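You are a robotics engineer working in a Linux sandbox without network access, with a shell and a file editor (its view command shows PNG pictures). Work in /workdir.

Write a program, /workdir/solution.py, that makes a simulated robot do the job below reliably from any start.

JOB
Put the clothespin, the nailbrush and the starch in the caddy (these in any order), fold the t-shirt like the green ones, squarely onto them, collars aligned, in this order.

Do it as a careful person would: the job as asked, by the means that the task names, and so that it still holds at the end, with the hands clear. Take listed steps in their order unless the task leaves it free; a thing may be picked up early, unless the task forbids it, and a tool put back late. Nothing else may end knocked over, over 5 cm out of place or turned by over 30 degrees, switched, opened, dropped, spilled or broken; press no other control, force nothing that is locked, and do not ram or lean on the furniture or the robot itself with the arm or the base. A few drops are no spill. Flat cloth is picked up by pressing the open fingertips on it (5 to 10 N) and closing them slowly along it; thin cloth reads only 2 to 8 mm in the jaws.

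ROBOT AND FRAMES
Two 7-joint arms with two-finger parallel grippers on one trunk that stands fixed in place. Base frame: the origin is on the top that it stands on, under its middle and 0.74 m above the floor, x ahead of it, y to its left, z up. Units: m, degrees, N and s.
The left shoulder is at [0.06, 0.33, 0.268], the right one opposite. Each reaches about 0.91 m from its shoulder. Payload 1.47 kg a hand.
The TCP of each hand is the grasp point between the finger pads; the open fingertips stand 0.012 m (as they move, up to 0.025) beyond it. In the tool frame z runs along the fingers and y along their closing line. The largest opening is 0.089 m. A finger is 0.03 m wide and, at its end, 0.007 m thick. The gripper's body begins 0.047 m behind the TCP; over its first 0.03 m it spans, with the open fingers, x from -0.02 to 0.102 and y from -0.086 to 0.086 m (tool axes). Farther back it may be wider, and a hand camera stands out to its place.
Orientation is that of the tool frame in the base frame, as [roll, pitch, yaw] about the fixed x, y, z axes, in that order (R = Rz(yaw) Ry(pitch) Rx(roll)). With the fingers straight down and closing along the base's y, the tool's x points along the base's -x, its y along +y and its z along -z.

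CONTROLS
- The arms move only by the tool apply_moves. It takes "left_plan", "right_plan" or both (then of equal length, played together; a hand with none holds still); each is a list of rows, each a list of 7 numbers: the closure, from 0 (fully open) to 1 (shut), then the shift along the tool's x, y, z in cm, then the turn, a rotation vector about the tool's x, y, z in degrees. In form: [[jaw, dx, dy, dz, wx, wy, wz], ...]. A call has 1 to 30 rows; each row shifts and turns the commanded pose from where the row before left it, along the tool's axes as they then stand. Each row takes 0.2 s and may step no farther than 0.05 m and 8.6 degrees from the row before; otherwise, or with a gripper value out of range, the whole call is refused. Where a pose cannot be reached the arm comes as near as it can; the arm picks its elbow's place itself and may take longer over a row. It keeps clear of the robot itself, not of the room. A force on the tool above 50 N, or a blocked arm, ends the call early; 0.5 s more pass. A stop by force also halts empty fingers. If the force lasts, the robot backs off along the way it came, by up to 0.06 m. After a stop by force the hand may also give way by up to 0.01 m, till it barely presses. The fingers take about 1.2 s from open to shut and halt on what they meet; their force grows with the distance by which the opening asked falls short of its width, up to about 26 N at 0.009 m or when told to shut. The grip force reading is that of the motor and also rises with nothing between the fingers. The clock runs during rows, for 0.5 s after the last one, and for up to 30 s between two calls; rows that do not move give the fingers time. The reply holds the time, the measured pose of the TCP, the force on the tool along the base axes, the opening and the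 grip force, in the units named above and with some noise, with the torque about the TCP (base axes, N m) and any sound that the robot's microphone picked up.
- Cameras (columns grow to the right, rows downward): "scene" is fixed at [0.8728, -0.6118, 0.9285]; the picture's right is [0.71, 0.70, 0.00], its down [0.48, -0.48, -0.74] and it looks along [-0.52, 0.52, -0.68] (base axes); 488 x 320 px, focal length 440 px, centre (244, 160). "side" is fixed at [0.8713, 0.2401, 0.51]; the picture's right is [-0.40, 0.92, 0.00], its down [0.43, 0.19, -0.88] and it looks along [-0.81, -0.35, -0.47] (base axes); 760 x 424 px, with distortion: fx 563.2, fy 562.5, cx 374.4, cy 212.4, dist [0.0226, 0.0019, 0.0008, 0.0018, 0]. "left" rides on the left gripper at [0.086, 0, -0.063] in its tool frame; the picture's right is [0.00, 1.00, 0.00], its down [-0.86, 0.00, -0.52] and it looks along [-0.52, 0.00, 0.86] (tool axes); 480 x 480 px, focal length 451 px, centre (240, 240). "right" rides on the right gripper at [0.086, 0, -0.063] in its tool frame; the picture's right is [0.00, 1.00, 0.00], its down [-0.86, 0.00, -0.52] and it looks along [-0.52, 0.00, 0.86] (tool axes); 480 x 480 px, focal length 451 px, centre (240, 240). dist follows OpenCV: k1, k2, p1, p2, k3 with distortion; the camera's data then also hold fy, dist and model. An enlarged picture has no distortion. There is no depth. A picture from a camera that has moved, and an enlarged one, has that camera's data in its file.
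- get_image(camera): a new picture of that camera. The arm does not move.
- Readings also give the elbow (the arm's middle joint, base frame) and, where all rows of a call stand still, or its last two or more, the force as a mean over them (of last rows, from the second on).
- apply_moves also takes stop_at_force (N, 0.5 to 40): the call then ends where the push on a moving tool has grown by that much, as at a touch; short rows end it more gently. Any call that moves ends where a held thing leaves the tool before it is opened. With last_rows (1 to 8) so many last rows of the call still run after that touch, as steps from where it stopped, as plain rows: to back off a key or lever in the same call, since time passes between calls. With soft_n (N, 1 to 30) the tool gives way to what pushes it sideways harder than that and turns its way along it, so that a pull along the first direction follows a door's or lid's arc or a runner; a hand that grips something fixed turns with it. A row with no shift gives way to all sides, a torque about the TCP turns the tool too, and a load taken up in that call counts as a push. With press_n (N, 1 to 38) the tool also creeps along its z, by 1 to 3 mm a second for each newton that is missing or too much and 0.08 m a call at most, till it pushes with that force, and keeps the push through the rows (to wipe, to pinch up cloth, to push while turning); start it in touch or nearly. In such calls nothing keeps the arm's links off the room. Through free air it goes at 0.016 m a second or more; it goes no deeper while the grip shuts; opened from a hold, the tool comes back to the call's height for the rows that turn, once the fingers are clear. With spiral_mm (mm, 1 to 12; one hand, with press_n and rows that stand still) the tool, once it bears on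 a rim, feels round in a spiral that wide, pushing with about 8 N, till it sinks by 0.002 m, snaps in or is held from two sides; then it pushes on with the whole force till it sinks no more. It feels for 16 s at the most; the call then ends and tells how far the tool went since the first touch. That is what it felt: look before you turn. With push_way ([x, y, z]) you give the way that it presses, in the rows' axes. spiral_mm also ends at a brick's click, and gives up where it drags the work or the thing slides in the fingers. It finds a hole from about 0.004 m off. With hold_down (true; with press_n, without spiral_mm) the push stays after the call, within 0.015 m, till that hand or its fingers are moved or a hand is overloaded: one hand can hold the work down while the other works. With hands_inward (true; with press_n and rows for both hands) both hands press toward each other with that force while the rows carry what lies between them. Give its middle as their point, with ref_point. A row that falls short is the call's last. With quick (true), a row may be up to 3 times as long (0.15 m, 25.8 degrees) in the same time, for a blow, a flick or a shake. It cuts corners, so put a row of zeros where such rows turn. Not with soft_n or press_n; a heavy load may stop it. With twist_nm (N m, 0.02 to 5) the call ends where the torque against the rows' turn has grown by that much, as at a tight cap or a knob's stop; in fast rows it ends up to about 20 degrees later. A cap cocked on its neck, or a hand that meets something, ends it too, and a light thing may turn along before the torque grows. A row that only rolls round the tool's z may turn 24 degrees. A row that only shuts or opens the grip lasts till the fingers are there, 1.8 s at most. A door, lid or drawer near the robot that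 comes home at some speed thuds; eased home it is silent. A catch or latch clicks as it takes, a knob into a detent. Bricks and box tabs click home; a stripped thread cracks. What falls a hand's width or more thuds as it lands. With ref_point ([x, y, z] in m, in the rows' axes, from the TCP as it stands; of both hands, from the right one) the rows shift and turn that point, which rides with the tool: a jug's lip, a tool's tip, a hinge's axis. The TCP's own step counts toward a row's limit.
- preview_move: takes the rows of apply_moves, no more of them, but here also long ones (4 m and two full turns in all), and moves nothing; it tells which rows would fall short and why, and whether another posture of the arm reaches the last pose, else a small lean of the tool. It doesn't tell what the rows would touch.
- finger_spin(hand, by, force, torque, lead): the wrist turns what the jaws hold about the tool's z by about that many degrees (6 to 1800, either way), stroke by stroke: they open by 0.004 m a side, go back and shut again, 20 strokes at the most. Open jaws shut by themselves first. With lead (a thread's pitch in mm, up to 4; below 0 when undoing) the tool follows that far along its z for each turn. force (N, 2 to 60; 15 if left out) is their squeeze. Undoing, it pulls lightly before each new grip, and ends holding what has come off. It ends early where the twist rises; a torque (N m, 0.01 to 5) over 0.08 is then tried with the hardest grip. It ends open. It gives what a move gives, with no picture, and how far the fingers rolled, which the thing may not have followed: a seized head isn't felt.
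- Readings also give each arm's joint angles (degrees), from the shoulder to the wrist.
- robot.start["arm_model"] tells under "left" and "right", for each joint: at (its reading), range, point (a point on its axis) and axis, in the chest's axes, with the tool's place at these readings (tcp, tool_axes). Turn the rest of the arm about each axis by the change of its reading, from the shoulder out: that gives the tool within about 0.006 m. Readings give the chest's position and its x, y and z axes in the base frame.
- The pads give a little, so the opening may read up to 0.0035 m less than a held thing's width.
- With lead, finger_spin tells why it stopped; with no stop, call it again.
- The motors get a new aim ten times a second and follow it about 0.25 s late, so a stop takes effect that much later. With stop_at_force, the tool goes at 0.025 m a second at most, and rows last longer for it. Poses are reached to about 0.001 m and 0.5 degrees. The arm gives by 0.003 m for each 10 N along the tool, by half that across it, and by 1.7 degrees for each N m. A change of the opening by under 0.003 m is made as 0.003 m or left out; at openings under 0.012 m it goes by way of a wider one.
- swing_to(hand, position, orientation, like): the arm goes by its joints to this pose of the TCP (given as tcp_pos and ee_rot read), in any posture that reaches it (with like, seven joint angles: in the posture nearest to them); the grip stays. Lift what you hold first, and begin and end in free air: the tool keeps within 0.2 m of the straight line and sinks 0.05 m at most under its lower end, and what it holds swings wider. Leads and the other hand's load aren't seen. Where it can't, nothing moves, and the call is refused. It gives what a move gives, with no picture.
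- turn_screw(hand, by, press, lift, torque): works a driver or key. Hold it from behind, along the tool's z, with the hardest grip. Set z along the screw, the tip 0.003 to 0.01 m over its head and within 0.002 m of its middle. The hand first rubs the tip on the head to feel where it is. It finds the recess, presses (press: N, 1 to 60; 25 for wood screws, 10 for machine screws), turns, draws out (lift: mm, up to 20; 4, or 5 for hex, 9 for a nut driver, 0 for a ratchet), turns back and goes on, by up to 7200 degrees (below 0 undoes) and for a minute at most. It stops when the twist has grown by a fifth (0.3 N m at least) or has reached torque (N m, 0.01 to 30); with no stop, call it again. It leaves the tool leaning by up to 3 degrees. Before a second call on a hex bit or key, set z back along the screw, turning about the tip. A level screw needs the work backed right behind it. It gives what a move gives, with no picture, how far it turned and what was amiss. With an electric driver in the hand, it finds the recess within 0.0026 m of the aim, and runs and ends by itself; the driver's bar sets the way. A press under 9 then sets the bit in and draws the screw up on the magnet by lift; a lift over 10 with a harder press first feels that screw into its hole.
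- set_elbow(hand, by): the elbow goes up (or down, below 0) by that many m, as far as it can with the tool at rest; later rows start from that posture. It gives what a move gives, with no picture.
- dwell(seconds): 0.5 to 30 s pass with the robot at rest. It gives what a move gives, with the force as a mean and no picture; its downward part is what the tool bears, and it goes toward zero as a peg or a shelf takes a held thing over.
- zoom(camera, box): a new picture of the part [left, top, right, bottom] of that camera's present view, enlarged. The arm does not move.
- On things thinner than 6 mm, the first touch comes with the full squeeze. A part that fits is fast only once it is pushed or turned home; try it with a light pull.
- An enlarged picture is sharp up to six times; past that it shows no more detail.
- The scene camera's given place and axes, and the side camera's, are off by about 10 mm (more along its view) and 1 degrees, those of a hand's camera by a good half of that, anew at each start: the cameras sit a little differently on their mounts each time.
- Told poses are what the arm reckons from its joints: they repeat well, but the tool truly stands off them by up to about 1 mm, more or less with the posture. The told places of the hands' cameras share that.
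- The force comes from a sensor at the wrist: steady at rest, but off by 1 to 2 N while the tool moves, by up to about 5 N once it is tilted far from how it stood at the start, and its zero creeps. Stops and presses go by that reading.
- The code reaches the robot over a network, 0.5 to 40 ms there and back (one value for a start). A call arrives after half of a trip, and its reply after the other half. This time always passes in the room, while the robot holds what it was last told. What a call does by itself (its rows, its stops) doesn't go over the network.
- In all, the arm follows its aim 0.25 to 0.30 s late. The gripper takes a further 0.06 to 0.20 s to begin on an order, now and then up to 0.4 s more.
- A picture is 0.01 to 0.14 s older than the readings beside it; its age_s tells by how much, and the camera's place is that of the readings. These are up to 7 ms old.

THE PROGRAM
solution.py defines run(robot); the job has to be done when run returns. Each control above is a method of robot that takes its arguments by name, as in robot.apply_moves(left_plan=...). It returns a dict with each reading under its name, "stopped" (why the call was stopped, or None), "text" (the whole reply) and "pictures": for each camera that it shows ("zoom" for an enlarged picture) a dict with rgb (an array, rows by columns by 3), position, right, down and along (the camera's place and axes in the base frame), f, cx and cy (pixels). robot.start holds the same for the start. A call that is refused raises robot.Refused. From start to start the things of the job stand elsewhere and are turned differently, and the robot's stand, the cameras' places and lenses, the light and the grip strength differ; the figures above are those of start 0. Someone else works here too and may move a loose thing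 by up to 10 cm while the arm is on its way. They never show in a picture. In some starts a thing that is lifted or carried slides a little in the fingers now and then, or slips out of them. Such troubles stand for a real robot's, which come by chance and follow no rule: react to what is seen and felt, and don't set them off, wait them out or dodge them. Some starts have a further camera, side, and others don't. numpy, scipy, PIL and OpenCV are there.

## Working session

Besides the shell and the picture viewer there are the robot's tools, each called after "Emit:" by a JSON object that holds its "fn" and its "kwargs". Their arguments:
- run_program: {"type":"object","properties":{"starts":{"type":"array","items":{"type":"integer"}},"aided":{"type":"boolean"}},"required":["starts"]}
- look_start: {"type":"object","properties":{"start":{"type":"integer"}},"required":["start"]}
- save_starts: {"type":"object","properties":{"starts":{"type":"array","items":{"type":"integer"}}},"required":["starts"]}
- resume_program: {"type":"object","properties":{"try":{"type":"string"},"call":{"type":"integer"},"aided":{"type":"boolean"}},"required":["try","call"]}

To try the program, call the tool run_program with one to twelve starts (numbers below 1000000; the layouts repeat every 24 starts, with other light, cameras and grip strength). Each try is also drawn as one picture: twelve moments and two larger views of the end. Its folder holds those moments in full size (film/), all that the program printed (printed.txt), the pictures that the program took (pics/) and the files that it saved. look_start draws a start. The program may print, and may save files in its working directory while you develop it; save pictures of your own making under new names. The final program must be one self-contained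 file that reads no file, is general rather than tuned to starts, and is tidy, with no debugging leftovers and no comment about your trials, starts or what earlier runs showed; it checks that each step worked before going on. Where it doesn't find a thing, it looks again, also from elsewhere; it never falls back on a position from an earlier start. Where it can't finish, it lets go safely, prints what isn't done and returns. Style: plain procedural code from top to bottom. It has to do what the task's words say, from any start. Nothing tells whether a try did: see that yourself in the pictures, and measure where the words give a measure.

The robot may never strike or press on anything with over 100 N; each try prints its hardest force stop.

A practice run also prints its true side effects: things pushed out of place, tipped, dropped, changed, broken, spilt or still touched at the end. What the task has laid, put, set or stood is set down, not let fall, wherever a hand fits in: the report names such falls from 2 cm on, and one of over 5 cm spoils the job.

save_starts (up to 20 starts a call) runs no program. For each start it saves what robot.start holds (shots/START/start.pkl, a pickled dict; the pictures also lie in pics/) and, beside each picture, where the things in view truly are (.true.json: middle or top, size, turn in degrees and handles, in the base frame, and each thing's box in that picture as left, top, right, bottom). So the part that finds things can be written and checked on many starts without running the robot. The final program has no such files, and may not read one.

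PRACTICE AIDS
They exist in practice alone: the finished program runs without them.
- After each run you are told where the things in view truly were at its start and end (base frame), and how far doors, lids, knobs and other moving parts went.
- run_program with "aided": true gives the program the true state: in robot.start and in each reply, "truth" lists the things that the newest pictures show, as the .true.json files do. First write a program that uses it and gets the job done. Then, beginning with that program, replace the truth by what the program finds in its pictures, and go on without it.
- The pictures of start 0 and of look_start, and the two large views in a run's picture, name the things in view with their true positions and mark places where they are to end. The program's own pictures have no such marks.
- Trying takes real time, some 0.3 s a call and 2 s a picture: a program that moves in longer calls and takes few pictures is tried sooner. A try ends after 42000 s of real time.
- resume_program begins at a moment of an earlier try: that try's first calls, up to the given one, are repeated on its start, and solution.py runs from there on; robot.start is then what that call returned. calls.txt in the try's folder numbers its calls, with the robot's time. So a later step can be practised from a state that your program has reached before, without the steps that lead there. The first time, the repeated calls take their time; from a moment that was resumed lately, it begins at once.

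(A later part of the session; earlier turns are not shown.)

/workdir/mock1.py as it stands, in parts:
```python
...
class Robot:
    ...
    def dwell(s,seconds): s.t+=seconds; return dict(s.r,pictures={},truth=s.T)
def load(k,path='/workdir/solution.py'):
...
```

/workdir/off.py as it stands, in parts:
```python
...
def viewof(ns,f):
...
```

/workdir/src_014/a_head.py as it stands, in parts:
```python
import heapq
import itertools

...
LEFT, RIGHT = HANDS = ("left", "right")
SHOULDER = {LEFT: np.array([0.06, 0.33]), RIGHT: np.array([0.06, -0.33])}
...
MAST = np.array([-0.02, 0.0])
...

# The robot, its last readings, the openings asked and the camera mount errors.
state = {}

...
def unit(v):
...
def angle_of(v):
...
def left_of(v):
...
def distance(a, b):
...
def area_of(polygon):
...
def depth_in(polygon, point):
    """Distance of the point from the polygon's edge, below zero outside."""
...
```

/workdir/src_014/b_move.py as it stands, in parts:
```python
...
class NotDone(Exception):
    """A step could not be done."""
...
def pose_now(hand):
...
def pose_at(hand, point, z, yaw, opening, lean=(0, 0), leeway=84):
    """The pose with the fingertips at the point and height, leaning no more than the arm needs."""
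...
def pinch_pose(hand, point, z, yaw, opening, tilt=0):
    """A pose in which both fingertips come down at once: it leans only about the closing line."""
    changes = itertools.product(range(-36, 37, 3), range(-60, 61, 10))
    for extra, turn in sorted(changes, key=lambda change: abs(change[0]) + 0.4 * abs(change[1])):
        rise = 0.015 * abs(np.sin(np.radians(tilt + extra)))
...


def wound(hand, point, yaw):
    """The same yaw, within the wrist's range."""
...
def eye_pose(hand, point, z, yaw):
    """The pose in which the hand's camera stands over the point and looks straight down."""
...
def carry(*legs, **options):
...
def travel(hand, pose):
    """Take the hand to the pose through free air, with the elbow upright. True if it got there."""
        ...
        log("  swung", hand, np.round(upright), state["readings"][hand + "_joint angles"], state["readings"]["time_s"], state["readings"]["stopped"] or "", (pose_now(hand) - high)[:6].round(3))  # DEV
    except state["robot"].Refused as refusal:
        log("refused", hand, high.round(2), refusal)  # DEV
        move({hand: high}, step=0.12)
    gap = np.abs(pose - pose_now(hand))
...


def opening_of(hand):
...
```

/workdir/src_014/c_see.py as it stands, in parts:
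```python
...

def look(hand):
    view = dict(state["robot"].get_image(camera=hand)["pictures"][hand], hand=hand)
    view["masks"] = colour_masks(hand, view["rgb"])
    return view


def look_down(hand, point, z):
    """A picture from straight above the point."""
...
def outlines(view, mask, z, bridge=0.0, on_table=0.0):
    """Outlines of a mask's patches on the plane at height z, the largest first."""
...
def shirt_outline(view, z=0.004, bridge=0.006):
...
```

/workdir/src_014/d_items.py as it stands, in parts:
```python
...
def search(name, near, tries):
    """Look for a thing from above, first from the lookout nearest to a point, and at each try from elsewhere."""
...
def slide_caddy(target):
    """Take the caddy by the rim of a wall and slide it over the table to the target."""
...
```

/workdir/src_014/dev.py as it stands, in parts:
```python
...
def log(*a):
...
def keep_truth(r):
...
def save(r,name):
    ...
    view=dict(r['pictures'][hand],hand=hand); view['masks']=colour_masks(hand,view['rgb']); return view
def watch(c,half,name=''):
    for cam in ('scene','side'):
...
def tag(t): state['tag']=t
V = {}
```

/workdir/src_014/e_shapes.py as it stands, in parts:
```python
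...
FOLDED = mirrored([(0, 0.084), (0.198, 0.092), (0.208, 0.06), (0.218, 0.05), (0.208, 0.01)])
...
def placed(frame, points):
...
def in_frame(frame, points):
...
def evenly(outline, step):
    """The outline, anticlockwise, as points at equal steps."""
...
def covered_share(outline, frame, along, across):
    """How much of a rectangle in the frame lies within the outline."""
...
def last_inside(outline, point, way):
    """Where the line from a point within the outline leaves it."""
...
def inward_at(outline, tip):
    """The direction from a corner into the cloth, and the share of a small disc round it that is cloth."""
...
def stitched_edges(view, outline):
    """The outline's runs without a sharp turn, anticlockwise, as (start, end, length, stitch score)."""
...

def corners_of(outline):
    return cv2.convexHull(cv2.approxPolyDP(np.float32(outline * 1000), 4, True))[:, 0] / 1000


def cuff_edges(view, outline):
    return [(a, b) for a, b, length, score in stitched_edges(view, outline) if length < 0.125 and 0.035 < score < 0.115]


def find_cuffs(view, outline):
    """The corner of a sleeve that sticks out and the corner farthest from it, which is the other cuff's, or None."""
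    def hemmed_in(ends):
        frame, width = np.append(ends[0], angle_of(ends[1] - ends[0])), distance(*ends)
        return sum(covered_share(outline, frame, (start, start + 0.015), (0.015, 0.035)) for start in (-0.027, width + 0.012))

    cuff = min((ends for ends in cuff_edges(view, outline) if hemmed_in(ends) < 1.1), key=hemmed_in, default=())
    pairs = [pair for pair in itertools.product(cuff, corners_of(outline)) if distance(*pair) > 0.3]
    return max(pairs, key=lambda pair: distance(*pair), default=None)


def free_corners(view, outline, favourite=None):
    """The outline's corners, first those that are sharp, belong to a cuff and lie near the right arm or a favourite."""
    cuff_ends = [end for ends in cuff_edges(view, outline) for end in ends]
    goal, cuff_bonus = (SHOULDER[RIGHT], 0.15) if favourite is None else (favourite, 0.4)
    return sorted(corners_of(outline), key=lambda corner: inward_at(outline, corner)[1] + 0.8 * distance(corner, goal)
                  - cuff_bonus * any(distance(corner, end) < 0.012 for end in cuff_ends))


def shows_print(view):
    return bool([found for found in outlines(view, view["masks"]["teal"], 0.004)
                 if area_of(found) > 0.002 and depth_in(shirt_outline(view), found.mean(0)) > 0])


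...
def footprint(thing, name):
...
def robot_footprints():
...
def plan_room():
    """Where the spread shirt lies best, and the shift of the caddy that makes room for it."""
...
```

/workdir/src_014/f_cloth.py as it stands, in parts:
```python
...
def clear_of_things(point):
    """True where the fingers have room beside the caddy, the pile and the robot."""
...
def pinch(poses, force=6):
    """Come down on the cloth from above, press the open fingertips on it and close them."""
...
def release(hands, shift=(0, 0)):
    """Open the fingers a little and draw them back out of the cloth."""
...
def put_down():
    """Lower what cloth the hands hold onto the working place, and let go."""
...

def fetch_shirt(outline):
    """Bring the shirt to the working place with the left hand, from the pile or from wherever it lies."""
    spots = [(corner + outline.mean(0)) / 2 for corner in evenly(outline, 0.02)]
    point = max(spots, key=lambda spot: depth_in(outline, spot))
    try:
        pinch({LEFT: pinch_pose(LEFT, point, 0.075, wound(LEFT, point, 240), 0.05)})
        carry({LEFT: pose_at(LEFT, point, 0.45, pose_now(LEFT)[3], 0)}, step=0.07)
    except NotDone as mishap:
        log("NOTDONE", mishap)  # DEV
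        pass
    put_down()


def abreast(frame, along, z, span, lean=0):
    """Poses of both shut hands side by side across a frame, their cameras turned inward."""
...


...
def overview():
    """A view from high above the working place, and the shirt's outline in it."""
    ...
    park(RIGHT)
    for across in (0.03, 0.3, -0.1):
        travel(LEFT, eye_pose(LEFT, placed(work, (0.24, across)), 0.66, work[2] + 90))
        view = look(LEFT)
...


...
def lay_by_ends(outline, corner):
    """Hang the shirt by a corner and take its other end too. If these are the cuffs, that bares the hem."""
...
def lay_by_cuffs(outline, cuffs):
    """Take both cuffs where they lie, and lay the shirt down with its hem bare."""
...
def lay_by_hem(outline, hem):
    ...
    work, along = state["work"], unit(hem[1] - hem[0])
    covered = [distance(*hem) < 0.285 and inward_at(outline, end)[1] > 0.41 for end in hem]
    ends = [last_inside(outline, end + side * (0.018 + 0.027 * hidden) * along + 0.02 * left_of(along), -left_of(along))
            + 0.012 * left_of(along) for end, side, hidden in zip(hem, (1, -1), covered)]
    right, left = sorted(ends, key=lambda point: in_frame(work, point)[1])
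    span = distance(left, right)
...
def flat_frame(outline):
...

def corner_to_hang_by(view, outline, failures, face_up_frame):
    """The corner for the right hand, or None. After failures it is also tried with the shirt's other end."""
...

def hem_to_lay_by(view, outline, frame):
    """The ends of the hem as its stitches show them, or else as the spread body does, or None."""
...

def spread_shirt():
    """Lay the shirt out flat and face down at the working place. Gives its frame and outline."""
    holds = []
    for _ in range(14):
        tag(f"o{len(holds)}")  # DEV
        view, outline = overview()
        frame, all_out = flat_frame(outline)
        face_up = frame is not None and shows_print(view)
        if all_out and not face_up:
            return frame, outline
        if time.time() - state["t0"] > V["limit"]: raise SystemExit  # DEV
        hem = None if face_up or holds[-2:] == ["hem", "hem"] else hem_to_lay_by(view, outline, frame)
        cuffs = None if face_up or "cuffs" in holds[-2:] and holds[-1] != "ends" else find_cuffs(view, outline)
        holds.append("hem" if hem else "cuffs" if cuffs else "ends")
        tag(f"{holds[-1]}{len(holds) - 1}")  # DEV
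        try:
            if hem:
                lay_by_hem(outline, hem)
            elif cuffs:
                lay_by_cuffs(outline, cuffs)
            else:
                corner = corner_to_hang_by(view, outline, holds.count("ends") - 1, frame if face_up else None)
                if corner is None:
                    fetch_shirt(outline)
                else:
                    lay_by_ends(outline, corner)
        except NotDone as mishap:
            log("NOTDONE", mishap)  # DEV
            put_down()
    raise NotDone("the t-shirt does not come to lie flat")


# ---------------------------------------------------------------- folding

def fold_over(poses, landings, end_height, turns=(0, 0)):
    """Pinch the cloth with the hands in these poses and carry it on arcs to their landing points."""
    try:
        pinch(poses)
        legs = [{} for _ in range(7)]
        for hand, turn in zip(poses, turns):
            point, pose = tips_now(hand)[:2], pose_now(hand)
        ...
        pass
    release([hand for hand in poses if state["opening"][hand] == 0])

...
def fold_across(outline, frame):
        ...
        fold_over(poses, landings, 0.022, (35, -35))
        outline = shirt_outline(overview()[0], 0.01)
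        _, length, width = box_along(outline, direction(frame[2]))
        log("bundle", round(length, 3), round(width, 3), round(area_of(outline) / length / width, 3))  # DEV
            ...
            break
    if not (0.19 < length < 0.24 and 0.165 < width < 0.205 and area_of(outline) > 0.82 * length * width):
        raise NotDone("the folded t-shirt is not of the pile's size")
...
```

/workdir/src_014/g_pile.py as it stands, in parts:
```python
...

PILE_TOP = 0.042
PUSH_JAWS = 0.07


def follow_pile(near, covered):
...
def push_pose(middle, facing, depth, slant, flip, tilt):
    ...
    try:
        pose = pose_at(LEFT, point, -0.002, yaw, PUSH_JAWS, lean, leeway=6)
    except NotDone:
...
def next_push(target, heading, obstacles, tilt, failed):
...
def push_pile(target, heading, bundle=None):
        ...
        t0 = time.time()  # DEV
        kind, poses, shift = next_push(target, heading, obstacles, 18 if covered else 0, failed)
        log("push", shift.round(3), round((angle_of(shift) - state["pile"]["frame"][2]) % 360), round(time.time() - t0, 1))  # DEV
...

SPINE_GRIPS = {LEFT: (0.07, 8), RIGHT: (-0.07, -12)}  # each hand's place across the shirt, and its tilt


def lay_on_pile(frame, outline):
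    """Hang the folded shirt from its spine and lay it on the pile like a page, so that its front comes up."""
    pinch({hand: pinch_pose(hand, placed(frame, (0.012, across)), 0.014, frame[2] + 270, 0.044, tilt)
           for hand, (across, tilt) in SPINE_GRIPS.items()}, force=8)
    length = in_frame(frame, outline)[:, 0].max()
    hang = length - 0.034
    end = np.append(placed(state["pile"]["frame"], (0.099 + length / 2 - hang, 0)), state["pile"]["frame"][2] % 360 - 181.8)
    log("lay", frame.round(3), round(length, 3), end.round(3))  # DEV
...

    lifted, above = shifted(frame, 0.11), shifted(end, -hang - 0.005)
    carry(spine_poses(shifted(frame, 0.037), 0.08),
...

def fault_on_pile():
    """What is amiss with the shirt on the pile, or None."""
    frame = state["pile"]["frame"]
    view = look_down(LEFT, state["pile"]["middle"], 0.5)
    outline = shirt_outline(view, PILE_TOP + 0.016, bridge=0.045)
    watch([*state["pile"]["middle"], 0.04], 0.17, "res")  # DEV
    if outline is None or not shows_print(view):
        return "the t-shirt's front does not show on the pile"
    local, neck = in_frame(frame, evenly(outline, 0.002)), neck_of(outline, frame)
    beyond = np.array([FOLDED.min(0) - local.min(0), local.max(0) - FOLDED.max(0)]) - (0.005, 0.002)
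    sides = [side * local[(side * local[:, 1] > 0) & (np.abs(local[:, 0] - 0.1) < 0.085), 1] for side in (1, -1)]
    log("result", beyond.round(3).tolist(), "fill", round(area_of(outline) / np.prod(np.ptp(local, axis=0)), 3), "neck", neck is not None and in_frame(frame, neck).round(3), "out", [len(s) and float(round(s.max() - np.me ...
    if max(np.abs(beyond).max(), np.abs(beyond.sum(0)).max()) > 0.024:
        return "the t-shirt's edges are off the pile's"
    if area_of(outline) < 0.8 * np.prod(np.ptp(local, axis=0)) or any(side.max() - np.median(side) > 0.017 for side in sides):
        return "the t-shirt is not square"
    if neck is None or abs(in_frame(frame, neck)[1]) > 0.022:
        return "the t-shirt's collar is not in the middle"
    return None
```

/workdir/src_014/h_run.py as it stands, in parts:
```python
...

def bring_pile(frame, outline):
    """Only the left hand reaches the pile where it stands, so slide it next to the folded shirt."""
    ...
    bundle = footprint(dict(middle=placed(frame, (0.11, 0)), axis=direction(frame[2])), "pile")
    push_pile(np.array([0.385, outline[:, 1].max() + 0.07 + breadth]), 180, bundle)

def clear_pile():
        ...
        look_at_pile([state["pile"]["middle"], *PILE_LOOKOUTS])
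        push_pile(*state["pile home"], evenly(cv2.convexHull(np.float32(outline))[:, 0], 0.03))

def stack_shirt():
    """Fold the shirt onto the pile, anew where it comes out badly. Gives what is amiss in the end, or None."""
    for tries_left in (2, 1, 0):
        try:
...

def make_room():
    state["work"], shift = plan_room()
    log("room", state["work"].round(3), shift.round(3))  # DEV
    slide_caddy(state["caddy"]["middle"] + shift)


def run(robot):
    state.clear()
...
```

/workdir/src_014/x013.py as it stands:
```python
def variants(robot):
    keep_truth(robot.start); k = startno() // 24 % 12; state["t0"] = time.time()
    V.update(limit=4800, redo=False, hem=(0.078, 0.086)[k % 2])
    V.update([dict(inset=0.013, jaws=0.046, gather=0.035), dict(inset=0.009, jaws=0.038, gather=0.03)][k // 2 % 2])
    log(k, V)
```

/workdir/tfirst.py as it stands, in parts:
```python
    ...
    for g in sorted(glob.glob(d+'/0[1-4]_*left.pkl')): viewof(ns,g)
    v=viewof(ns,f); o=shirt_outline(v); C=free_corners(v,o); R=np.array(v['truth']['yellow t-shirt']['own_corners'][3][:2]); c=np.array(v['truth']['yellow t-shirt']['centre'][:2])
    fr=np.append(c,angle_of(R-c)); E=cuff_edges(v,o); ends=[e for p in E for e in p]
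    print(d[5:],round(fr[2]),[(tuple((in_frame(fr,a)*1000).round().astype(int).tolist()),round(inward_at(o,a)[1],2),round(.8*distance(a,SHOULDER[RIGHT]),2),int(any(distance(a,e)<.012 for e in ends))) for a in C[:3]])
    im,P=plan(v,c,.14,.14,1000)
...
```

View /workdir/runs/015_start19/pics/000_scene.png

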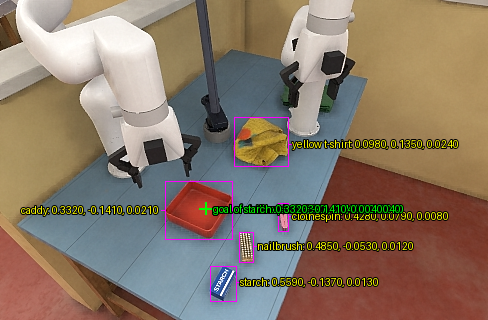

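View /workdir/runs/013_start235/film.png

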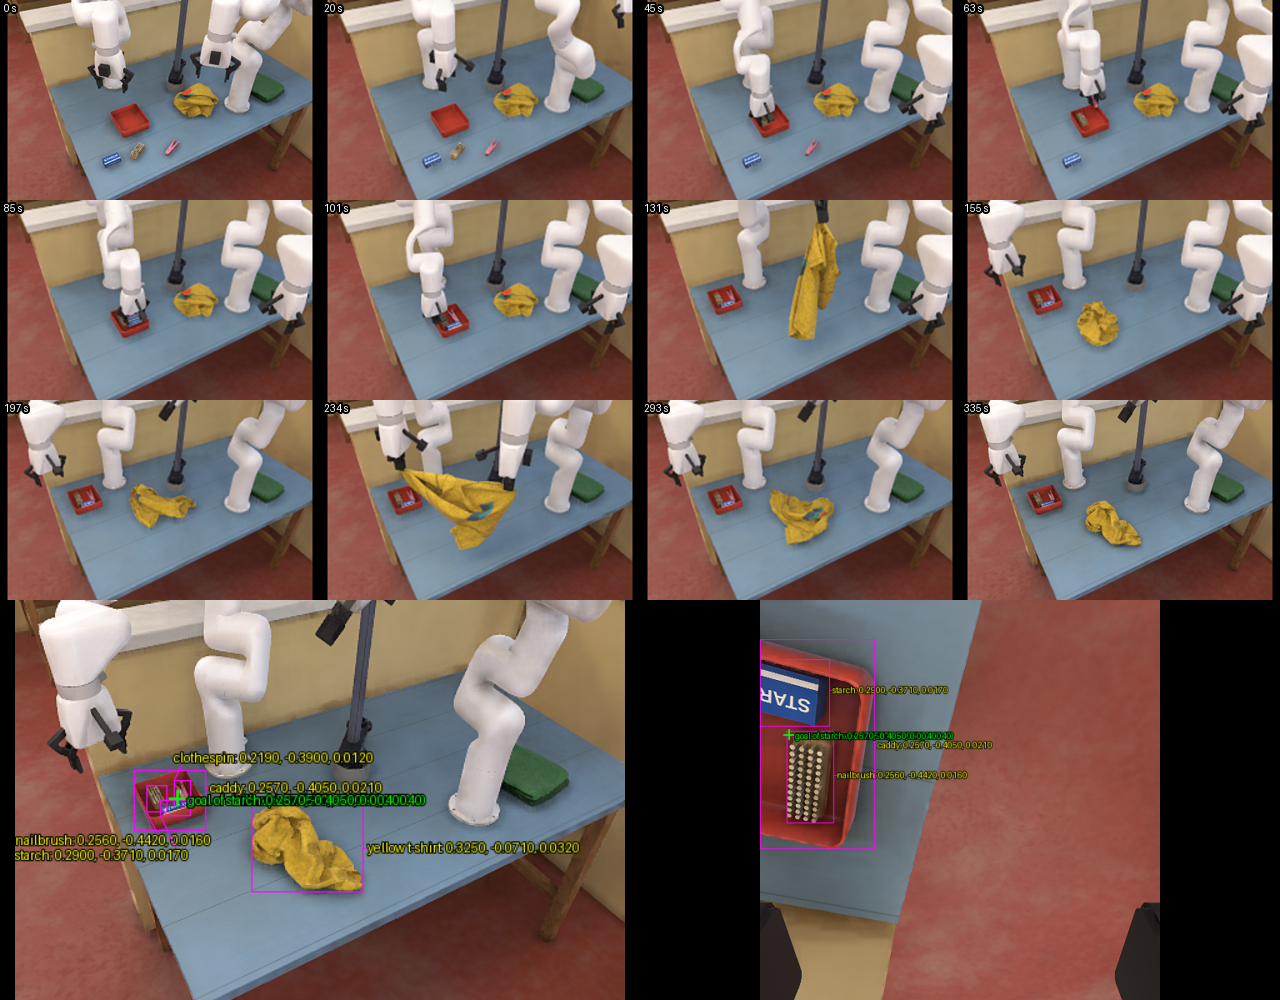

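```bash
cd /workdir; cat sub.py; cat > /tmp/sun.py <<'E'
import sys; sys.path.insert(0,'/workdir')
from tends import *
for f in sorted(glob.glob('runs/01[234]_*/*_lay_left.pkl')):
    d=f.rsplit('/',1)[0]
    for g in sorted(glob.glob(d+'/0[1-4]_*left.pkl')): viewof(ns,g)
    v=viewof(ns,f); G=None
    for g in sorted(glob.glob(d+'/*.pkl')):
        if g>f and G and not g.endswith(('resscene.pkl','resside.pkl')): break
        t=[t for t in pickle.load(open(g,'rb')).get('truth') or [] if 'green' in t['name']]
        if t: G=max(t,key=lambda t:t['centre'][2])
    fr=np.array([*G['centre'][:2],G['yaw']+90]); t=v['truth']['yellow t-shirt']
    o=shirt_outline(v,.058,.045)
    S=[s for s in outlines(v,v['masks']['sun'],.072) if depth_in(o,s.mean(0))>0.01]
    s=in_frame(fr,S[0]) if S else np.zeros((3,2)); 
    print(f[5:-13].ljust(20),'sun',((s.min(0)+s.max(0))*500).round(),(np.ptp(s,axis=0)*1000).round(),round(area_of(s)*1e4,1),'neck',(in_frame(fr,np.array([t['neck'][:2]]))[0]*1000).round(),'top',t['top_z'])
E
python3 /tmp/sun.py; ./tres.py 5 '014_*/*_lay_left' >/dev/null
```

```text
def sub(f,a,b,n=1):
    f='/workdir/'+f; s=open(f).read(); assert a in s,(f,a); open(f,'w').write(s.replace(a,b) if n==0 else s.replace(a,b,n))
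def between(f,a,b,new):
    f='/workdir/'+f; s=open(f).read(); i=s.index(a); j=s.index(b,i+1) if b else len(s); open(f,'w').write(s[:i]+new+s[j:])
012_start126/44      sun [-12.  11.] [54. 55.] 23.5 neck [122.  10.] top 0.08
012_start151/48      sun [-4. 23.] [48. 56.] 19.6 neck [122.  31.] top 0.082
012_start177/43      sun [-15.  -3.] [53. 55.] 22.7 neck [104. -22.] top 0.092
012_start204/42      sun [-10.   8.] [52. 55.] 22.3 neck [121.   7.] top 0.081
012_start231/41      sun [-12.  12.] [52. 52.] 20.7 neck [122.  20.] top 0.085
012_start256/43      sun [-12.   7.] [53. 55.] 22.0 neck [115.  14.] top 0.082
012_start285/41      sun [-7. 36.] [51. 55.] 21.4 neck [123.  31.] top 0.079
012_start289/42      sun [-7.  1.] [53. 56.] 22.4 neck [121.  -5.] top 0.081
012_start312/43      sun [-19.  20.] [51. 55.] 21.9 neck [121.  24.] top 0.078
012_start75/41       sun [-7.  4.] [54. 55.] 23.0 neck [124.   9.] top 0.08
013_start133/39      sun [-18.   7.] [52. 56.] 22.9 neck [112.   4.] top 0.08
013_start158/40      sun [-17.  -1.] [54. 57.] 23.8 neck [121.  -4.] top 0.075
013_start185/44      sun [-9. -1.] [54. 55.] 23.1 neck [119.  -4.] top 0.079
013_start210/40      sun [-6.  1.] [56. 58.] 24.8 neck [124.  -4.] top 0.078
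013_start28/44       sun [-10.  11.] [52. 56.] 22.8 neck [121.   3.] top 0.076
013_start286/39      sun [-15.  -2.] [51. 57.] 22.8 neck [117. -12.] top 0.082
013_start56/41       sun [-13.   1.] [54. 56.] 23.4 neck [121.  -7.] top 0.079
013_start82/41       sun [-12.   1.] [54. 55.] 22.8 neck [122. -17.] top 0.08
014_start581/43      sun [-10.  -3.] [54. 56.] 24.0 neck [118. -15.] top 0.084
014_start592/50      sun [-27.  -9.] [54. 56.] 23.4 neck [111.  -0.] top 0.077
014_start592/76      sun [-34.   7.] [45. 59.] 19.3 neck [73. 11.] top 0.09
014_start599/40      sun [-7.  5.] [55. 56.] 24.4 neck [120. -11.] top 0.082
014_start609/39      sun [-18.  -3.] [56. 58.] 25.2 neck [109. -22.] top 0.08
014_start621/39      sun [-27.  10.] [55. 55.] 23.4 neck [110.  -5.] top 0.078
014_start624/40      sun [-21.   9.] [47. 57.] 21.6 neck [106.   5.] top 0.083
014_start638/45      sun [-39.   6.] [51. 57.] 21.5 neck [70. -0.] top 0.088
014_start638/68      sun [-6.  2.] [54. 54.] 23.1 neck [118. -10.] top 0.08
014_start655/42      sun [-18.   4.] [55. 56.] 23.8 neck [97. -4.] top 0.092
014_start659/44      sun [-34.   4.] [42. 53.] 17.5 neck [83. -1.] top 0.099
014_start668/42      sun [-22.   6.] [50. 55.] 21.1 neck [108. -11.] top 0.08
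```

View /workdir/view/a.png

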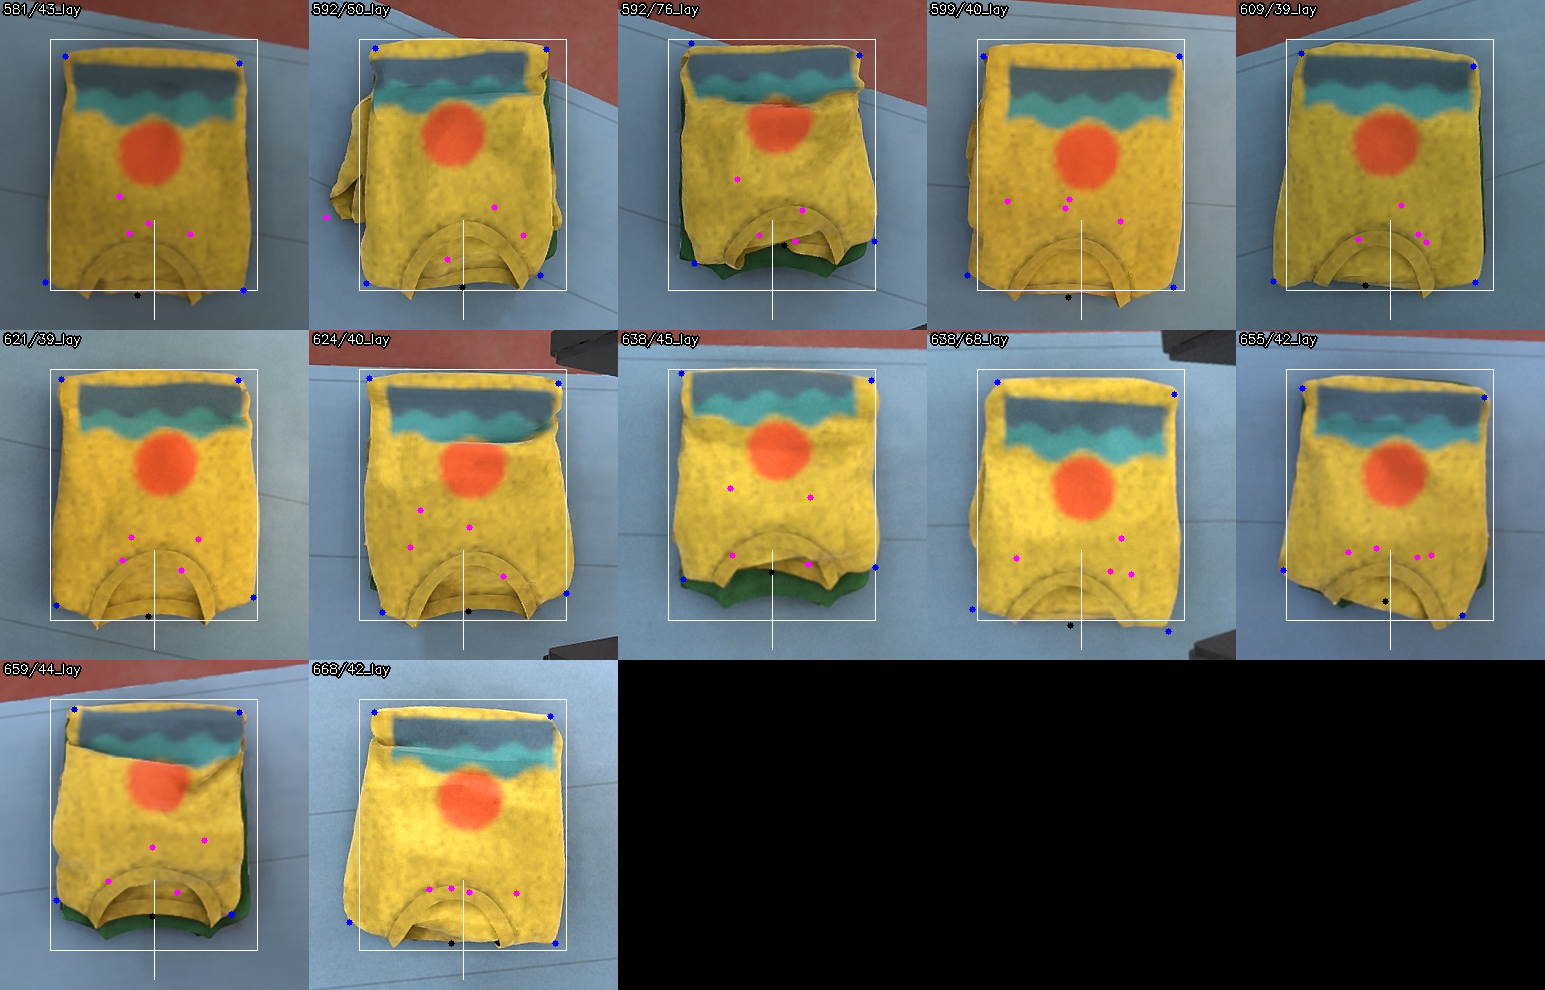

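```bash
cd /workdir; cat > /tmp/e1.py <<'E'
import sys; sys.path.insert(0,'/workdir')
from sub import *
sub('src/a_head.py','import heapq\n','import contextlib\nimport heapq\n')
# moving
sub('src/b_move.py','''    changes = itertools.product(range(-36, 37, 3), range(-60, 61, 10))
''','''    point = MAST + max(distance(point, MAST), 0.104) * unit(point - MAST)
    changes = itertools.product(range(-36, 37, 3), range(-60, 61, 10))
''')
sub('src/b_move.py','''    except state["robot"].Refused as refusal:
        log("refused", hand, high.round(2), refusal)  # DEV
''','''    except state["robot"].Refused:
        log("refused", hand, high.round(2))  # DEV
''')
# seeing
sub('src/c_see.py','''def look(hand):
''','''def look(hand):
    """A picture from the hand's camera, taken once its fingers have opened out of the way."""
    if opening_of(hand) < state["opening"][hand] - 0.006:
        state["readings"] = state["robot"].dwell(seconds=1.2)
''')
between('src/e_shapes.py','def cuff_edges','def shows_print','''def cuff_edges(view, outline):
    return [(a, b) for a, b, length, score in stitched_edges(view, outline) if length < 0.103 and 0.035 < score < 0.115]


def find_cuffs(view, outline):
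    """The corner of a sleeve that sticks out and the corner farthest from it, which is the other cuff's, or None."""
    def hemmed_in(ends):
        frame, width = np.append(ends[0], angle_of(ends[1] - ends[0])), distance(*ends)
        return sum(covered_share(outline, frame, (start, start + 0.015), (0.015, 0.035))
                   for start in (-0.027, width + 0.012))

    cuff = min((ends for ends in cuff_edges(view, outline) if hemmed_in(ends) < 0.7), key=hemmed_in, default=())
    pairs = [pair for pair in itertools.product(cuff, corners_of(outline)) if distance(*pair) > 0.3]
    return max(pairs, key=lambda pair: distance(*pair), default=None)


def free_corners(view, outline, just_held):
    """The outline's corners, first those that are sharp, end a cuff and have not just been held."""
    cuff_ends = [end for ends in cuff_edges(view, outline) for end in ends]
    return sorted(corners_of(outline), key=lambda corner: (
        inward_at(outline, corner)[1] + 0.25 * distance(corner, SHOULDER[RIGHT])
        - 0.15 * any(distance(corner, end) < 0.012 for end in cuff_ends)
        + 0.25 * any(distance(corner, point) < 0.07 for point in just_held)))


''')
# cloth
between('src/f_cloth.py','def fetch_shirt','def abreast','''def fetch_shirt(outline):
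    """Bring the shirt to the working place with the left hand, from the pile or from wherever it lies."""
    spots = [(corner + outline.mean(0)) / 2 for corner in evenly(outline, 0.02)]
    point = max(spots, key=lambda spot: depth_in(outline, spot))
    z = 0.016 + PILE_TOP * (depth_in(footprint(state["pile"], "pile"), point) > -0.03)
    with contextlib.suppress(NotDone):
        pinch({LEFT: pinch_pose(LEFT, point, z, wound(LEFT, point, 240), 0.05)})
        carry({LEFT: pose_at(LEFT, point, 0.45, pose_now(LEFT)[3], 0)}, step=0.07)
    put_down()


''')
sub('src/f_cloth.py','''    for across in (0.03, 0.3, -0.1):
        travel(LEFT, eye_pose(LEFT, placed(work, (0.24, across)), 0.66, work[2] + 90))''','''    for across in (0.035, 0.3, -0.1):
        travel(LEFT, eye_pose(LEFT, placed(work, (0.225, across)), 0.66, work[2] + 90))''')
sub('src/f_cloth.py','''    covered = [distance(*hem) < 0.285 and inward_at(outline, end)[1] > 0.41 for end in hem]
    ends = [last_inside(outline, end + side * (0.018 + 0.027 * hidden) * along + 0.02 * left_of(along), -left_of(along))
            + 0.012 * left_of(along) for end, side, hidden in zip(hem, (1, -1), covered)]
''','''    ends = []
    for end, inward in zip(hem, (along, -along)):
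        covered = distance(*hem) < 0.285 and inward_at(outline, end)[1] > 0.41
        inset = 0.045 if covered or not clear_of_things(end + 0.014 * inward) else 0.018
        ends.append(last_inside(outline, end + inset * inward + 0.02 * left_of(along), -left_of(along))
                    + 0.012 * left_of(along))
''')
between('src/f_cloth.py','def corner_to_hang_by','def hem_to_lay_by','''def shoulder_to_hang_by(view, outline):
    """The right shoulder of a shirt that lies with its collar away. Hung by that, it ends up face down."""
    shoulder = placed(state["work"], (0.385, 0.11 if shows_print(view) else -0.11))
    return min(outline, key=lambda point: distance(point, shoulder))


def corner_to_hang_by(view, outline, just_laid, mishaps):
    """A corner that the right hand can take, another one after repeated mishaps, or None."""
    just_held = placed(state["work"], [(0.035, 0.14), (0.035, -0.14)]) if just_laid else []
    corners = [corner for corner in free_corners(view, outline, just_held)
               if clear_of_things(corner) and distance(corner, SHOULDER[RIGHT]) < 0.71]
    return corners[mishaps // 2 % len(corners)] if corners else None


''')
between('src/f_cloth.py','def spread_shirt','# ---------------------------------------------------------------- folding','''def spread_shirt():
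    """Lay the shirt out flat and face down at the working place. Gives its frame and outline."""
    holds, mishaps = [], 0
    while True:
        tag(f"o{len(holds)}")  # DEV
        view, outline = overview()
        frame, all_out = flat_frame(outline)
        face_up = frame is not None and shows_print(view)
        if all_out and not face_up:
            return frame, outline
        if state["holds left"] == 0:
            raise NotDone("the t-shirt does not come to lie flat")
        if time.time() - state["t0"] > V["limit"]: raise SystemExit  # DEV
        state["holds left"] -= 1
        anew = face_up or holds[-2:] == ["hem", "hem"]
        hem = None if anew else hem_to_lay_by(view, outline, frame)
        cuffs = None if anew or holds[-2:] == ["cuffs", "cuffs"] else find_cuffs(view, outline)
        corner = (shoulder_to_hang_by(view, outline) if anew and not mishaps else
                  corner_to_hang_by(view, outline, holds and not mishaps, mishaps))
        holds.append("hem" if hem else "cuffs" if cuffs else "ends")
        tag(f"{holds[-1]}{len(holds) - 1}")  # DEV
        try:
            if hem:
                lay_by_hem(outline, hem)
            elif cuffs:
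                lay_by_cuffs(outline, cuffs)
            elif corner is not None:
                lay_by_ends(outline, corner)
            else:
                fetch_shirt(outline)
            mishaps = 0
        except NotDone:
            mishaps += 1
            put_down()


''')
sub('src/f_cloth.py','''    try:
        pinch(poses)
        legs''','''    with contextlib.suppress(NotDone):
        pinch(poses)
        legs''')
sub('src/f_cloth.py','''    except NotDone as mishap:
        log("NOTDONE", mishap)  # DEV
        pass
    release([hand''','''    release([hand''')
sub('src/f_cloth.py','0.237','0.245')
sub('src/f_cloth.py','''        outline = shirt_outline(overview()[0], 0.01)
''','''        outline = hull_of(shirt_outline(overview()[0], 0.01))
''')
sub('src/f_cloth.py','0.19 < length < 0.24 and 0.165 < width < 0.205','0.19 < length < 0.245 and 0.157 < width < 0.21')
sub('src/e_shapes.py','''def corners_of(outline):''','''def hull_of(outline):
    return evenly(cv2.convexHull(np.float32(outline))[:, 0], 0.002)


def corners_of(outline):''')
# pile
sub('src/g_pile.py','PILE_TOP = 0.042\nPUSH_JAWS = 0.07\n','''PUSH_JAWS = 0.07
SPINE_GRIPS = {LEFT: (0.07, 8), RIGHT: (-0.07, -12)}  # each hand's place across the folded shirt, and its tilt
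''')
sub('src/g_pile.py','''SPINE_GRIPS = {LEFT: (0.07, 8), RIGHT: (-0.07, -12)}  # each hand's place across the shirt, and its tilt


''','')
sub('src/a_head.py','''
# The robot, its last''','''PILE_TOP = 0.042

# The robot, its last''')
sub('src/g_pile.py','pose_at(LEFT, point, -0.002, yaw','pose_at(LEFT, point, -0.0045 if tilt else -0.002, yaw')
sub('src/g_pile.py','18 if covered else 0','13 if covered else 0')
sub('src/g_pile.py','(0.012, across)), 0.014, frame[2] + 270, 0.044, tilt)','(0.01, across)), 0.014, frame[2] + 270, 0.04, tilt)')
sub('src/g_pile.py','length - 0.034','length - 0.031')
sub('src/g_pile.py','0.099 + length','0.096 + length')
sub('src/g_pile.py','-hang - 0.005','-hang - 0.007')
between('src/g_pile.py','def fault_on_pile',None,'''def fault_on_pile():
    """What is amiss with the shirt on the pile, or None."""
    frame = state["pile"]["frame"]
    view = look_down(LEFT, state["pile"]["middle"], 0.5)
    outline = shirt_outline(view, PILE_TOP + 0.016, bridge=0.045)
    watch([*state["pile"]["middle"], 0.04], 0.17, "res")  # DEV
    suns = [patch.mean(0) for patch in outlines(view, view["masks"]["sun"], PILE_TOP + 0.03)
            if outline is not None and area_of(patch) > 0.001 and depth_in(outline, patch.mean(0)) > 0.01]
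    if not suns:
        return "the t-shirt's front does not show on the pile"
    local = in_frame(frame, evenly(outline, 0.002))
    beyond = np.array([FOLDED.min(0) - local.min(0), local.max(0) - FOLDED.max(0)]) - (0.005, 0.002)
    beside = local[np.abs(local[:, 0] - 0.1) < 0.085, 1]
    log("result", beyond.round(3).tolist(), "fill", round(area_of(outline) / np.prod(np.ptp(local, axis=0)), 3), "sun", in_frame(frame, suns[0]).round(3), "out", [len(s) and float(round(s.max() - np.median(s), 3)) for s in (beside[beside > 0], -beside[beside < 0])])  # DEV
    if max(np.abs(beyond).max(), np.abs(beyond.sum(0)).max()) > 0.025:
        return "the t-shirt's edges are off the pile's"
    sticks_out = max(side.max() - np.median(side) for side in (beside[beside > 0], -beside[beside < 0]))
    if sticks_out > 0.019 or area_of(outline) < 0.78 * np.prod(np.ptp(local, axis=0)):
        return "the t-shirt is not square"
    if abs(in_frame(frame, suns[0])[1]) > 0.025:
        return "the t-shirt's front is not in the middle"
    return None


''')
# the job
sub('src/h_run.py','''    push_pile(np.array([0.385, outline[:, 1].max() + 0.07 + breadth]), 180, bundle)''','''    heading = np.clip(state["pile home"][1] % 360, 163, 197)
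    push_pile(np.array([DOCK[0], outline[:, 1].max() + 0.07 + breadth]), heading, bundle)''')
sub('src/h_run.py','''def bring_pile(''','''DOCK = np.array([0.385, 0.3])  # about here both hands reach over the pile


def make_room():
    """Choose the working place and slide the caddy off it. Stops before that if the pile cannot be fetched."""
    next_push(DOCK, 180, robot_footprints(), 0, [])
    state["work"], shift = plan_room()
    log("room", state["work"].round(3), shift.round(3))  # DEV
    slide_caddy(state["caddy"]["middle"] + shift)


def bring_pile(''')
sub('src/h_run.py','''def make_room():
    state["work"], shift = plan_room()
    log("room", state["work"].round(3), shift.round(3))  # DEV
    slide_caddy(state["caddy"]["middle"] + shift)


''','')
sub('src/h_run.py','evenly(cv2.convexHull(np.float32(outline))[:, 0], 0.03)','hull_of(outline)[::15]')
sub('src/h_run.py','''            log("NOTDONE", mishap)  # DEV
''','')
sub('src/h_run.py','''    for tries_left in (2, 1, 0):''','''    state["holds left"] = 16
    for tries_left in (2, 1, 0):''')
between('src/dev.py','def look(hand)','def watch','''class Spy:
    def __init__(s,r): s.r=r
    def __getattr__(s,k): return getattr(s.r,k)
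    def get_image(s,camera):
        r=s.r.get_image(camera=camera); keep_truth(r); save(r,camera); return r
def _told(s,*a): Exception.__init__(s,*a); log("NOTDONE",*a) if "does not reach" not in a[0] or state.get("tag") not in ("dock","home","room","undo") else 0
NotDone.__init__=_told
''')
open('/workdir/src/x016.py','w').write('''def variants(robot):
    keep_truth(robot.start); state["t0"] = time.time(); state["robot"] = Spy(robot)
    V.update(limit=5200, redo=False, keep=True)
    log(V)
''')
E
python3 /tmp/e1.py && ./b.sh h_run.py x016.py && sed -i 's/C=free_corners(v,o)/C=free_corners(v,o,[])/; s/\.8\*distance/.25*distance/' tfirst.py && python3 tfirst.py '01[234]_*' '009_*' 2>&1 | awk '{print $1,$3,$4,$5,$6,$7,"|",$8,$9,$10,$11,$12}' | grep -v '((10[1-7], -[678]'
```

```text
(no output)
```

```bash
cd /workdir; python3 tfirst.py '01[234]_*' '009_*' 2>&1 | cut -c1-120 | tail -50
```

```text
012_start101 -7 [((105, -72), 0.33, 0.13, 1), ((-105, 3), 0.37, 0.13, 1), ((-96, 63), 0.42, 0.14, 1)]
012_start126 -2 [((106, -69), 0.33, 0.16, 1), ((-99, -5), 0.34, 0.15, 0), ((75, 82), 0.33, 0.19, 0)]
012_start151 -15 [((102, -72), 0.34, 0.15, 1), ((-102, -5), 0.35, 0.16, 0), ((107, 27), 0.34, 0.17, 0)]
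012_start177 -34 [((105, -76), 0.32, 0.08, 1), ((-103, 0), 0.34, 0.1, 0), ((108, 31), 0.35, 0.11, 0)]
012_start204 -2 [((105, -72), 0.32, 0.1, 1), ((-5, 107), 0.38, 0.13, 1), ((-102, -5), 0.36, 0.1, 0)]
012_start231 -8 [((105, -70), 0.33, 0.13, 1), ((-104, -1), 0.36, 0.13, 0), ((108, 28), 0.34, 0.16, 0)]
012_start256 -8 [((102, -74), 0.34, 0.12, 1), ((108, 31), 0.32, 0.14, 0), ((-103, -3), 0.37, 0.13, 0)]
012_start285 -7 [((104, -69), 0.32, 0.13, 1), ((-104, 0), 0.34, 0.13, 0), ((106, 30), 0.34, 0.16, 0)]
012_start289 8 [((102, -73), 0.33, 0.13, 1), ((-105, 1), 0.35, 0.12, 0), ((105, 32), 0.34, 0.15, 0)]
012_start312 -20 [((106, -75), 0.33, 0.11, 1), ((-2, 106), 0.39, 0.15, 1), ((22, 95), 0.32, 0.15, 0)]
012_start50 13 [((105, -71), 0.32, 0.16, 1), ((-101, -3), 0.33, 0.14, 0), ((77, 79), 0.34, 0.18, 0)]
012_start75 3 [((105, -75), 0.33, 0.07, 1), ((-102, 54), 0.36, 0.06, 0), ((-25, -114), 0.38, 0.04, 0)]
013_start107 -14 [((103, -70), 0.35, 0.15, 1), ((107, 30), 0.33, 0.17, 0), ((-104, -1), 0.35, 0.16, 0)]
013_start133 -31 [((103, -72), 0.36, 0.13, 1), ((108, 30), 0.34, 0.15, 0), ((19, 99), 0.34, 0.17, 0)]
013_start158 -33 [((103, -72), 0.33, 0.13, 1), ((108, 33), 0.33, 0.16, 0), ((24, -118), 0.41, 0.12, 0)]
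013_start185 -24 [((104, -73), 0.34, 0.14, 1), ((107, 30), 0.34, 0.17, 0), ((-101, -8), 0.36, 0.16, 0)]
013_start210 10 [((105, -69), 0.33, 0.17, 1), ((-101, -4), 0.33, 0.15, 0), ((76, 83), 0.33, 0.19, 0)]
013_start235 18 [((-94, 37), 0.09, 0.12, 0), ((107, -67), 0.36, 0.12, 1), ((-106, 8), 0.22, 0.11, 0)]
013_start28 9 [((104, -70), 0.33, 0.14, 1), ((-104, -3), 0.35, 0.13, 0), ((67, 83), 0.34, 0.17, 0)]
013_start286 -1 [((105, -68), 0.33, 0.13, 1), ((-100, -3), 0.36, 0.13, 0), ((107, 36), 0.33, 0.16, 0)]
013_start311 -26 [((104, -72), 0.34, 0.12, 1), ((109, 30), 0.34, 0.14, 0), ((-101, -2), 0.35, 0.13, 0)]
013_start356 -24 [((104, -75), 0.33, 0.14, 1), ((-100, -7), 0.33, 0.14, 0), ((108, 28), 0.33, 0.16, 0)]
013_start56 1 [((105, -68), 0.32, 0.14, 1), ((-99, -4), 0.36, 0.13, 0), ((107, 33), 0.34, 0.16, 0)]
013_start82 3 [((106, -69), 0.32, 0.16, 1), ((-100, -6), 0.34, 0.15, 0), ((74, 84), 0.33, 0.19, 0)]
014_start581 -7 [((104, -72), 0.33, 0.13, 1), ((-105, -4), 0.34, 0.13, 0), ((106, 29), 0.36, 0.15, 0)]
014_start592 -8 [((104, -71), 0.34, 0.12, 1), ((108, 26), 0.33, 0.14, 0), ((-103, -3), 0.36, 0.13, 0)]
014_start599 -26 [((104, -73), 0.33, 0.12, 1), ((108, 29), 0.33, 0.14, 0), ((-101, -4), 0.36, 0.13, 0)]
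014_start603 3 [((105, -80), 0.32, 0.07, 1), ((-105, -7), 0.37, 0.04, 1), ((22, 90), 0.31, 0.08, 0)]
014_start609 -34 [((104, -77), 0.32, 0.08, 1), ((23, -124), 0.41, 0.07, 1), ((-106, -2), 0.34, 0.1, 0)]
014_start621 -7 [((104, -72), 0.33, 0.13, 1), ((-102, -3), 0.35, 0.13, 0), ((107, 28), 0.34, 0.16, 0)]
014_start624 -20 [((104, -75), 0.33, 0.11, 1), ((-3, 107), 0.39, 0.15, 1), ((-93, 65), 0.44, 0.14, 1)]
014_start636 -2 [((105, -74), 0.33, 0.1, 1), ((-3, 107), 0.39, 0.13, 1), ((21, 94), 0.32, 0.13, 0)]
014_start638 -33 [((103, -71), 0.33, 0.13, 1), ((108, 32), 0.34, 0.16, 0), ((-105, 2), 0.37, 0.16, 0)]
014_start655 -15 [((103, -72), 0.35, 0.15, 1), ((-100, -2), 0.35, 0.16, 0), ((110, 31), 0.34, 0.17, 0)]
014_start659 -14 [((104, -70), 0.34, 0.15, 1), ((-105, -1), 0.36, 0.16, 0), ((64, 83), 0.34, 0.18, 0)]
014_start668 -24 [((104, -72), 0.34, 0.14, 1), ((-101, -6), 0.35, 0.14, 0), ((107, 31), 0.33, 0.16, 0)]
009_start308 -24 [((104, -72), 0.33, 0.14, 1), ((-103, -3), 0.34, 0.14, 0), ((108, 30), 0.34, 0.16, 0)]
009_start314 12 [((106, -73), 0.31, 0.16, 1), ((-101, -4), 0.33, 0.14, 0), ((77, 79), 0.34, 0.18, 0)]
009_start348 -1 [((104, -76), 0.31, 0.1, 1), ((22, 94), 0.31, 0.13, 0), ((-106, -1), 0.36, 0.1, 0)]
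009_start360 -20 [((105, -75), 0.31, 0.11, 1), ((22, 95), 0.3, 0.15, 0), ((107, 32), 0.34, 0.14, 0)]
009_start399 -8 [((103, -69), 0.34, 0.13, 1), ((-104, -1), 0.36, 0.13, 0), ((106, 30), 0.34, 0.16, 0)]
009_start425 -24 [((104, -71), 0.33, 0.14, 1), ((107, 30), 0.33, 0.17, 0), ((-102, -6), 0.35, 0.16, 0)]
009_start441 -34 [((106, -76), 0.32, 0.08, 1), ((-104, -2), 0.34, 0.1, 0), ((108, 32), 0.36, 0.11, 0)]
009_start478 -1 [((106, -70), 0.33, 0.13, 1), ((-98, -3), 0.35, 0.13, 0), ((110, 33), 0.34, 0.16, 0)]
009_start491 -14 [((104, -68), 0.35, 0.15, 1), ((-100, -5), 0.36, 0.16, 0), ((107, 28), 0.34, 0.17, 0)]
009_start508 9 [((105, -73), 0.34, 0.14, 1), ((-100, -7), 0.34, 0.13, 0), ((70, 79), 0.35, 0.17, 0)]
009_start549 -7 [((105, -71), 0.32, 0.13, 1), ((-104, 3), 0.36, 0.13, 0), ((108, 32), 0.33, 0.16, 0)]
009_start575 -26 [((101, -72), 0.33, 0.12, 1), ((105, 30), 0.33, 0.14, 0), ((-106, -3), 0.35, 0.13, 0)]
```

```bash
cd /workdir; python3 - <<'E'
import pickle,numpy as np,glob,re
L=pickle.load(open('layouts.pkl','rb')); W={}
for f in glob.glob('runs/01[234]_*/log.txt'):
    m=re.search(r'room \[(.*?)\]',open(f).read()); n=int(f.split('start')[1].split('/')[0])%24
    if m: W[n]=np.array(m.group(1).split(),float)
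for k in range(24):
    c=np.array(L[k]['yellow t-shirt']['centre'][:2]); w=W[k]; a=np.radians(w[2]); R=np.array([[np.cos(a),np.sin(a)],[-np.sin(a),np.cos(a)]])
    d=R@(c-w[:2])-(0.225,0.035); print(k,c,d.round(2),round(np.hypot(*d),2), 'pile',L[k].get('folded green t-shirt',{}).get('centre'))
E
```

```text
0 [0.254 0.124] [-0.05  0.09] 0.1 pile [0.167, 0.512, 0.031]
1 [0.202 0.162] [-0.08  0.09] 0.13 pile [0.32, 0.457, 0.031]
2 [0.313 0.217] [-0.01  0.17] 0.17 pile None
3 [ 0.23 -0.16] [-0.06 -0.16] 0.17 pile [0.295, 0.28, 0.01]
4 [0.259 0.208] [-0.06  0.16] 0.17 pile None
5 [0.275 0.15 ] [-0.05  0.1 ] 0.11 pile [0.202, 0.559, 0.031]
6 [0.341 0.253] [0.02 0.2 ] 0.2 pile [0.234, 0.63, 0.031]
7 [0.306 0.255] [-0.01  0.2 ] 0.2 pile [0.354, 0.503, 0.031]
8 [0.264 0.195] [-0.06  0.14] 0.16 pile None
9 [ 0.299 -0.031] [-0.02 -0.04] 0.05 pile [0.296, 0.349, 0.031]
10 [0.303 0.274] [-0.02  0.22] 0.22 pile None
11 [0.292 0.266] [-0.03  0.2 ] 0.21 pile [0.323, 0.623, 0.031]
12 [0.241 0.055] [-0.08  0.02] 0.08 pile [0.228, 0.548, 0.031]
13 [0.247 0.237] [-0.07  0.19] 0.2 pile None
14 [0.261 0.244] [-0.06  0.19] 0.2 pile None
15 [0.301 0.176] [-0.07  0.13] 0.14 pile None
16 [0.19 0.16] [-0.11  0.12] 0.17 pile [0.298, 0.602, 0.031]
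17 [0.306 0.257] [-0.02  0.18] 0.18 pile None
18 [0.332 0.271] [0.01 0.2 ] 0.2 pile [0.293, 0.5, 0.01]
19 [0.098 0.135] [-0.22  0.15] 0.27 pile None
20 [0.396 0.157] [0.03 0.12] 0.12 pile None
21 [0.347 0.133] [-0.02  0.1 ] 0.1 pile None
22 [0.263 0.177] [-0.06  0.14] 0.15 pile None
23 [0.295 0.146] [-0.02  0.11] 0.11 pile None
```

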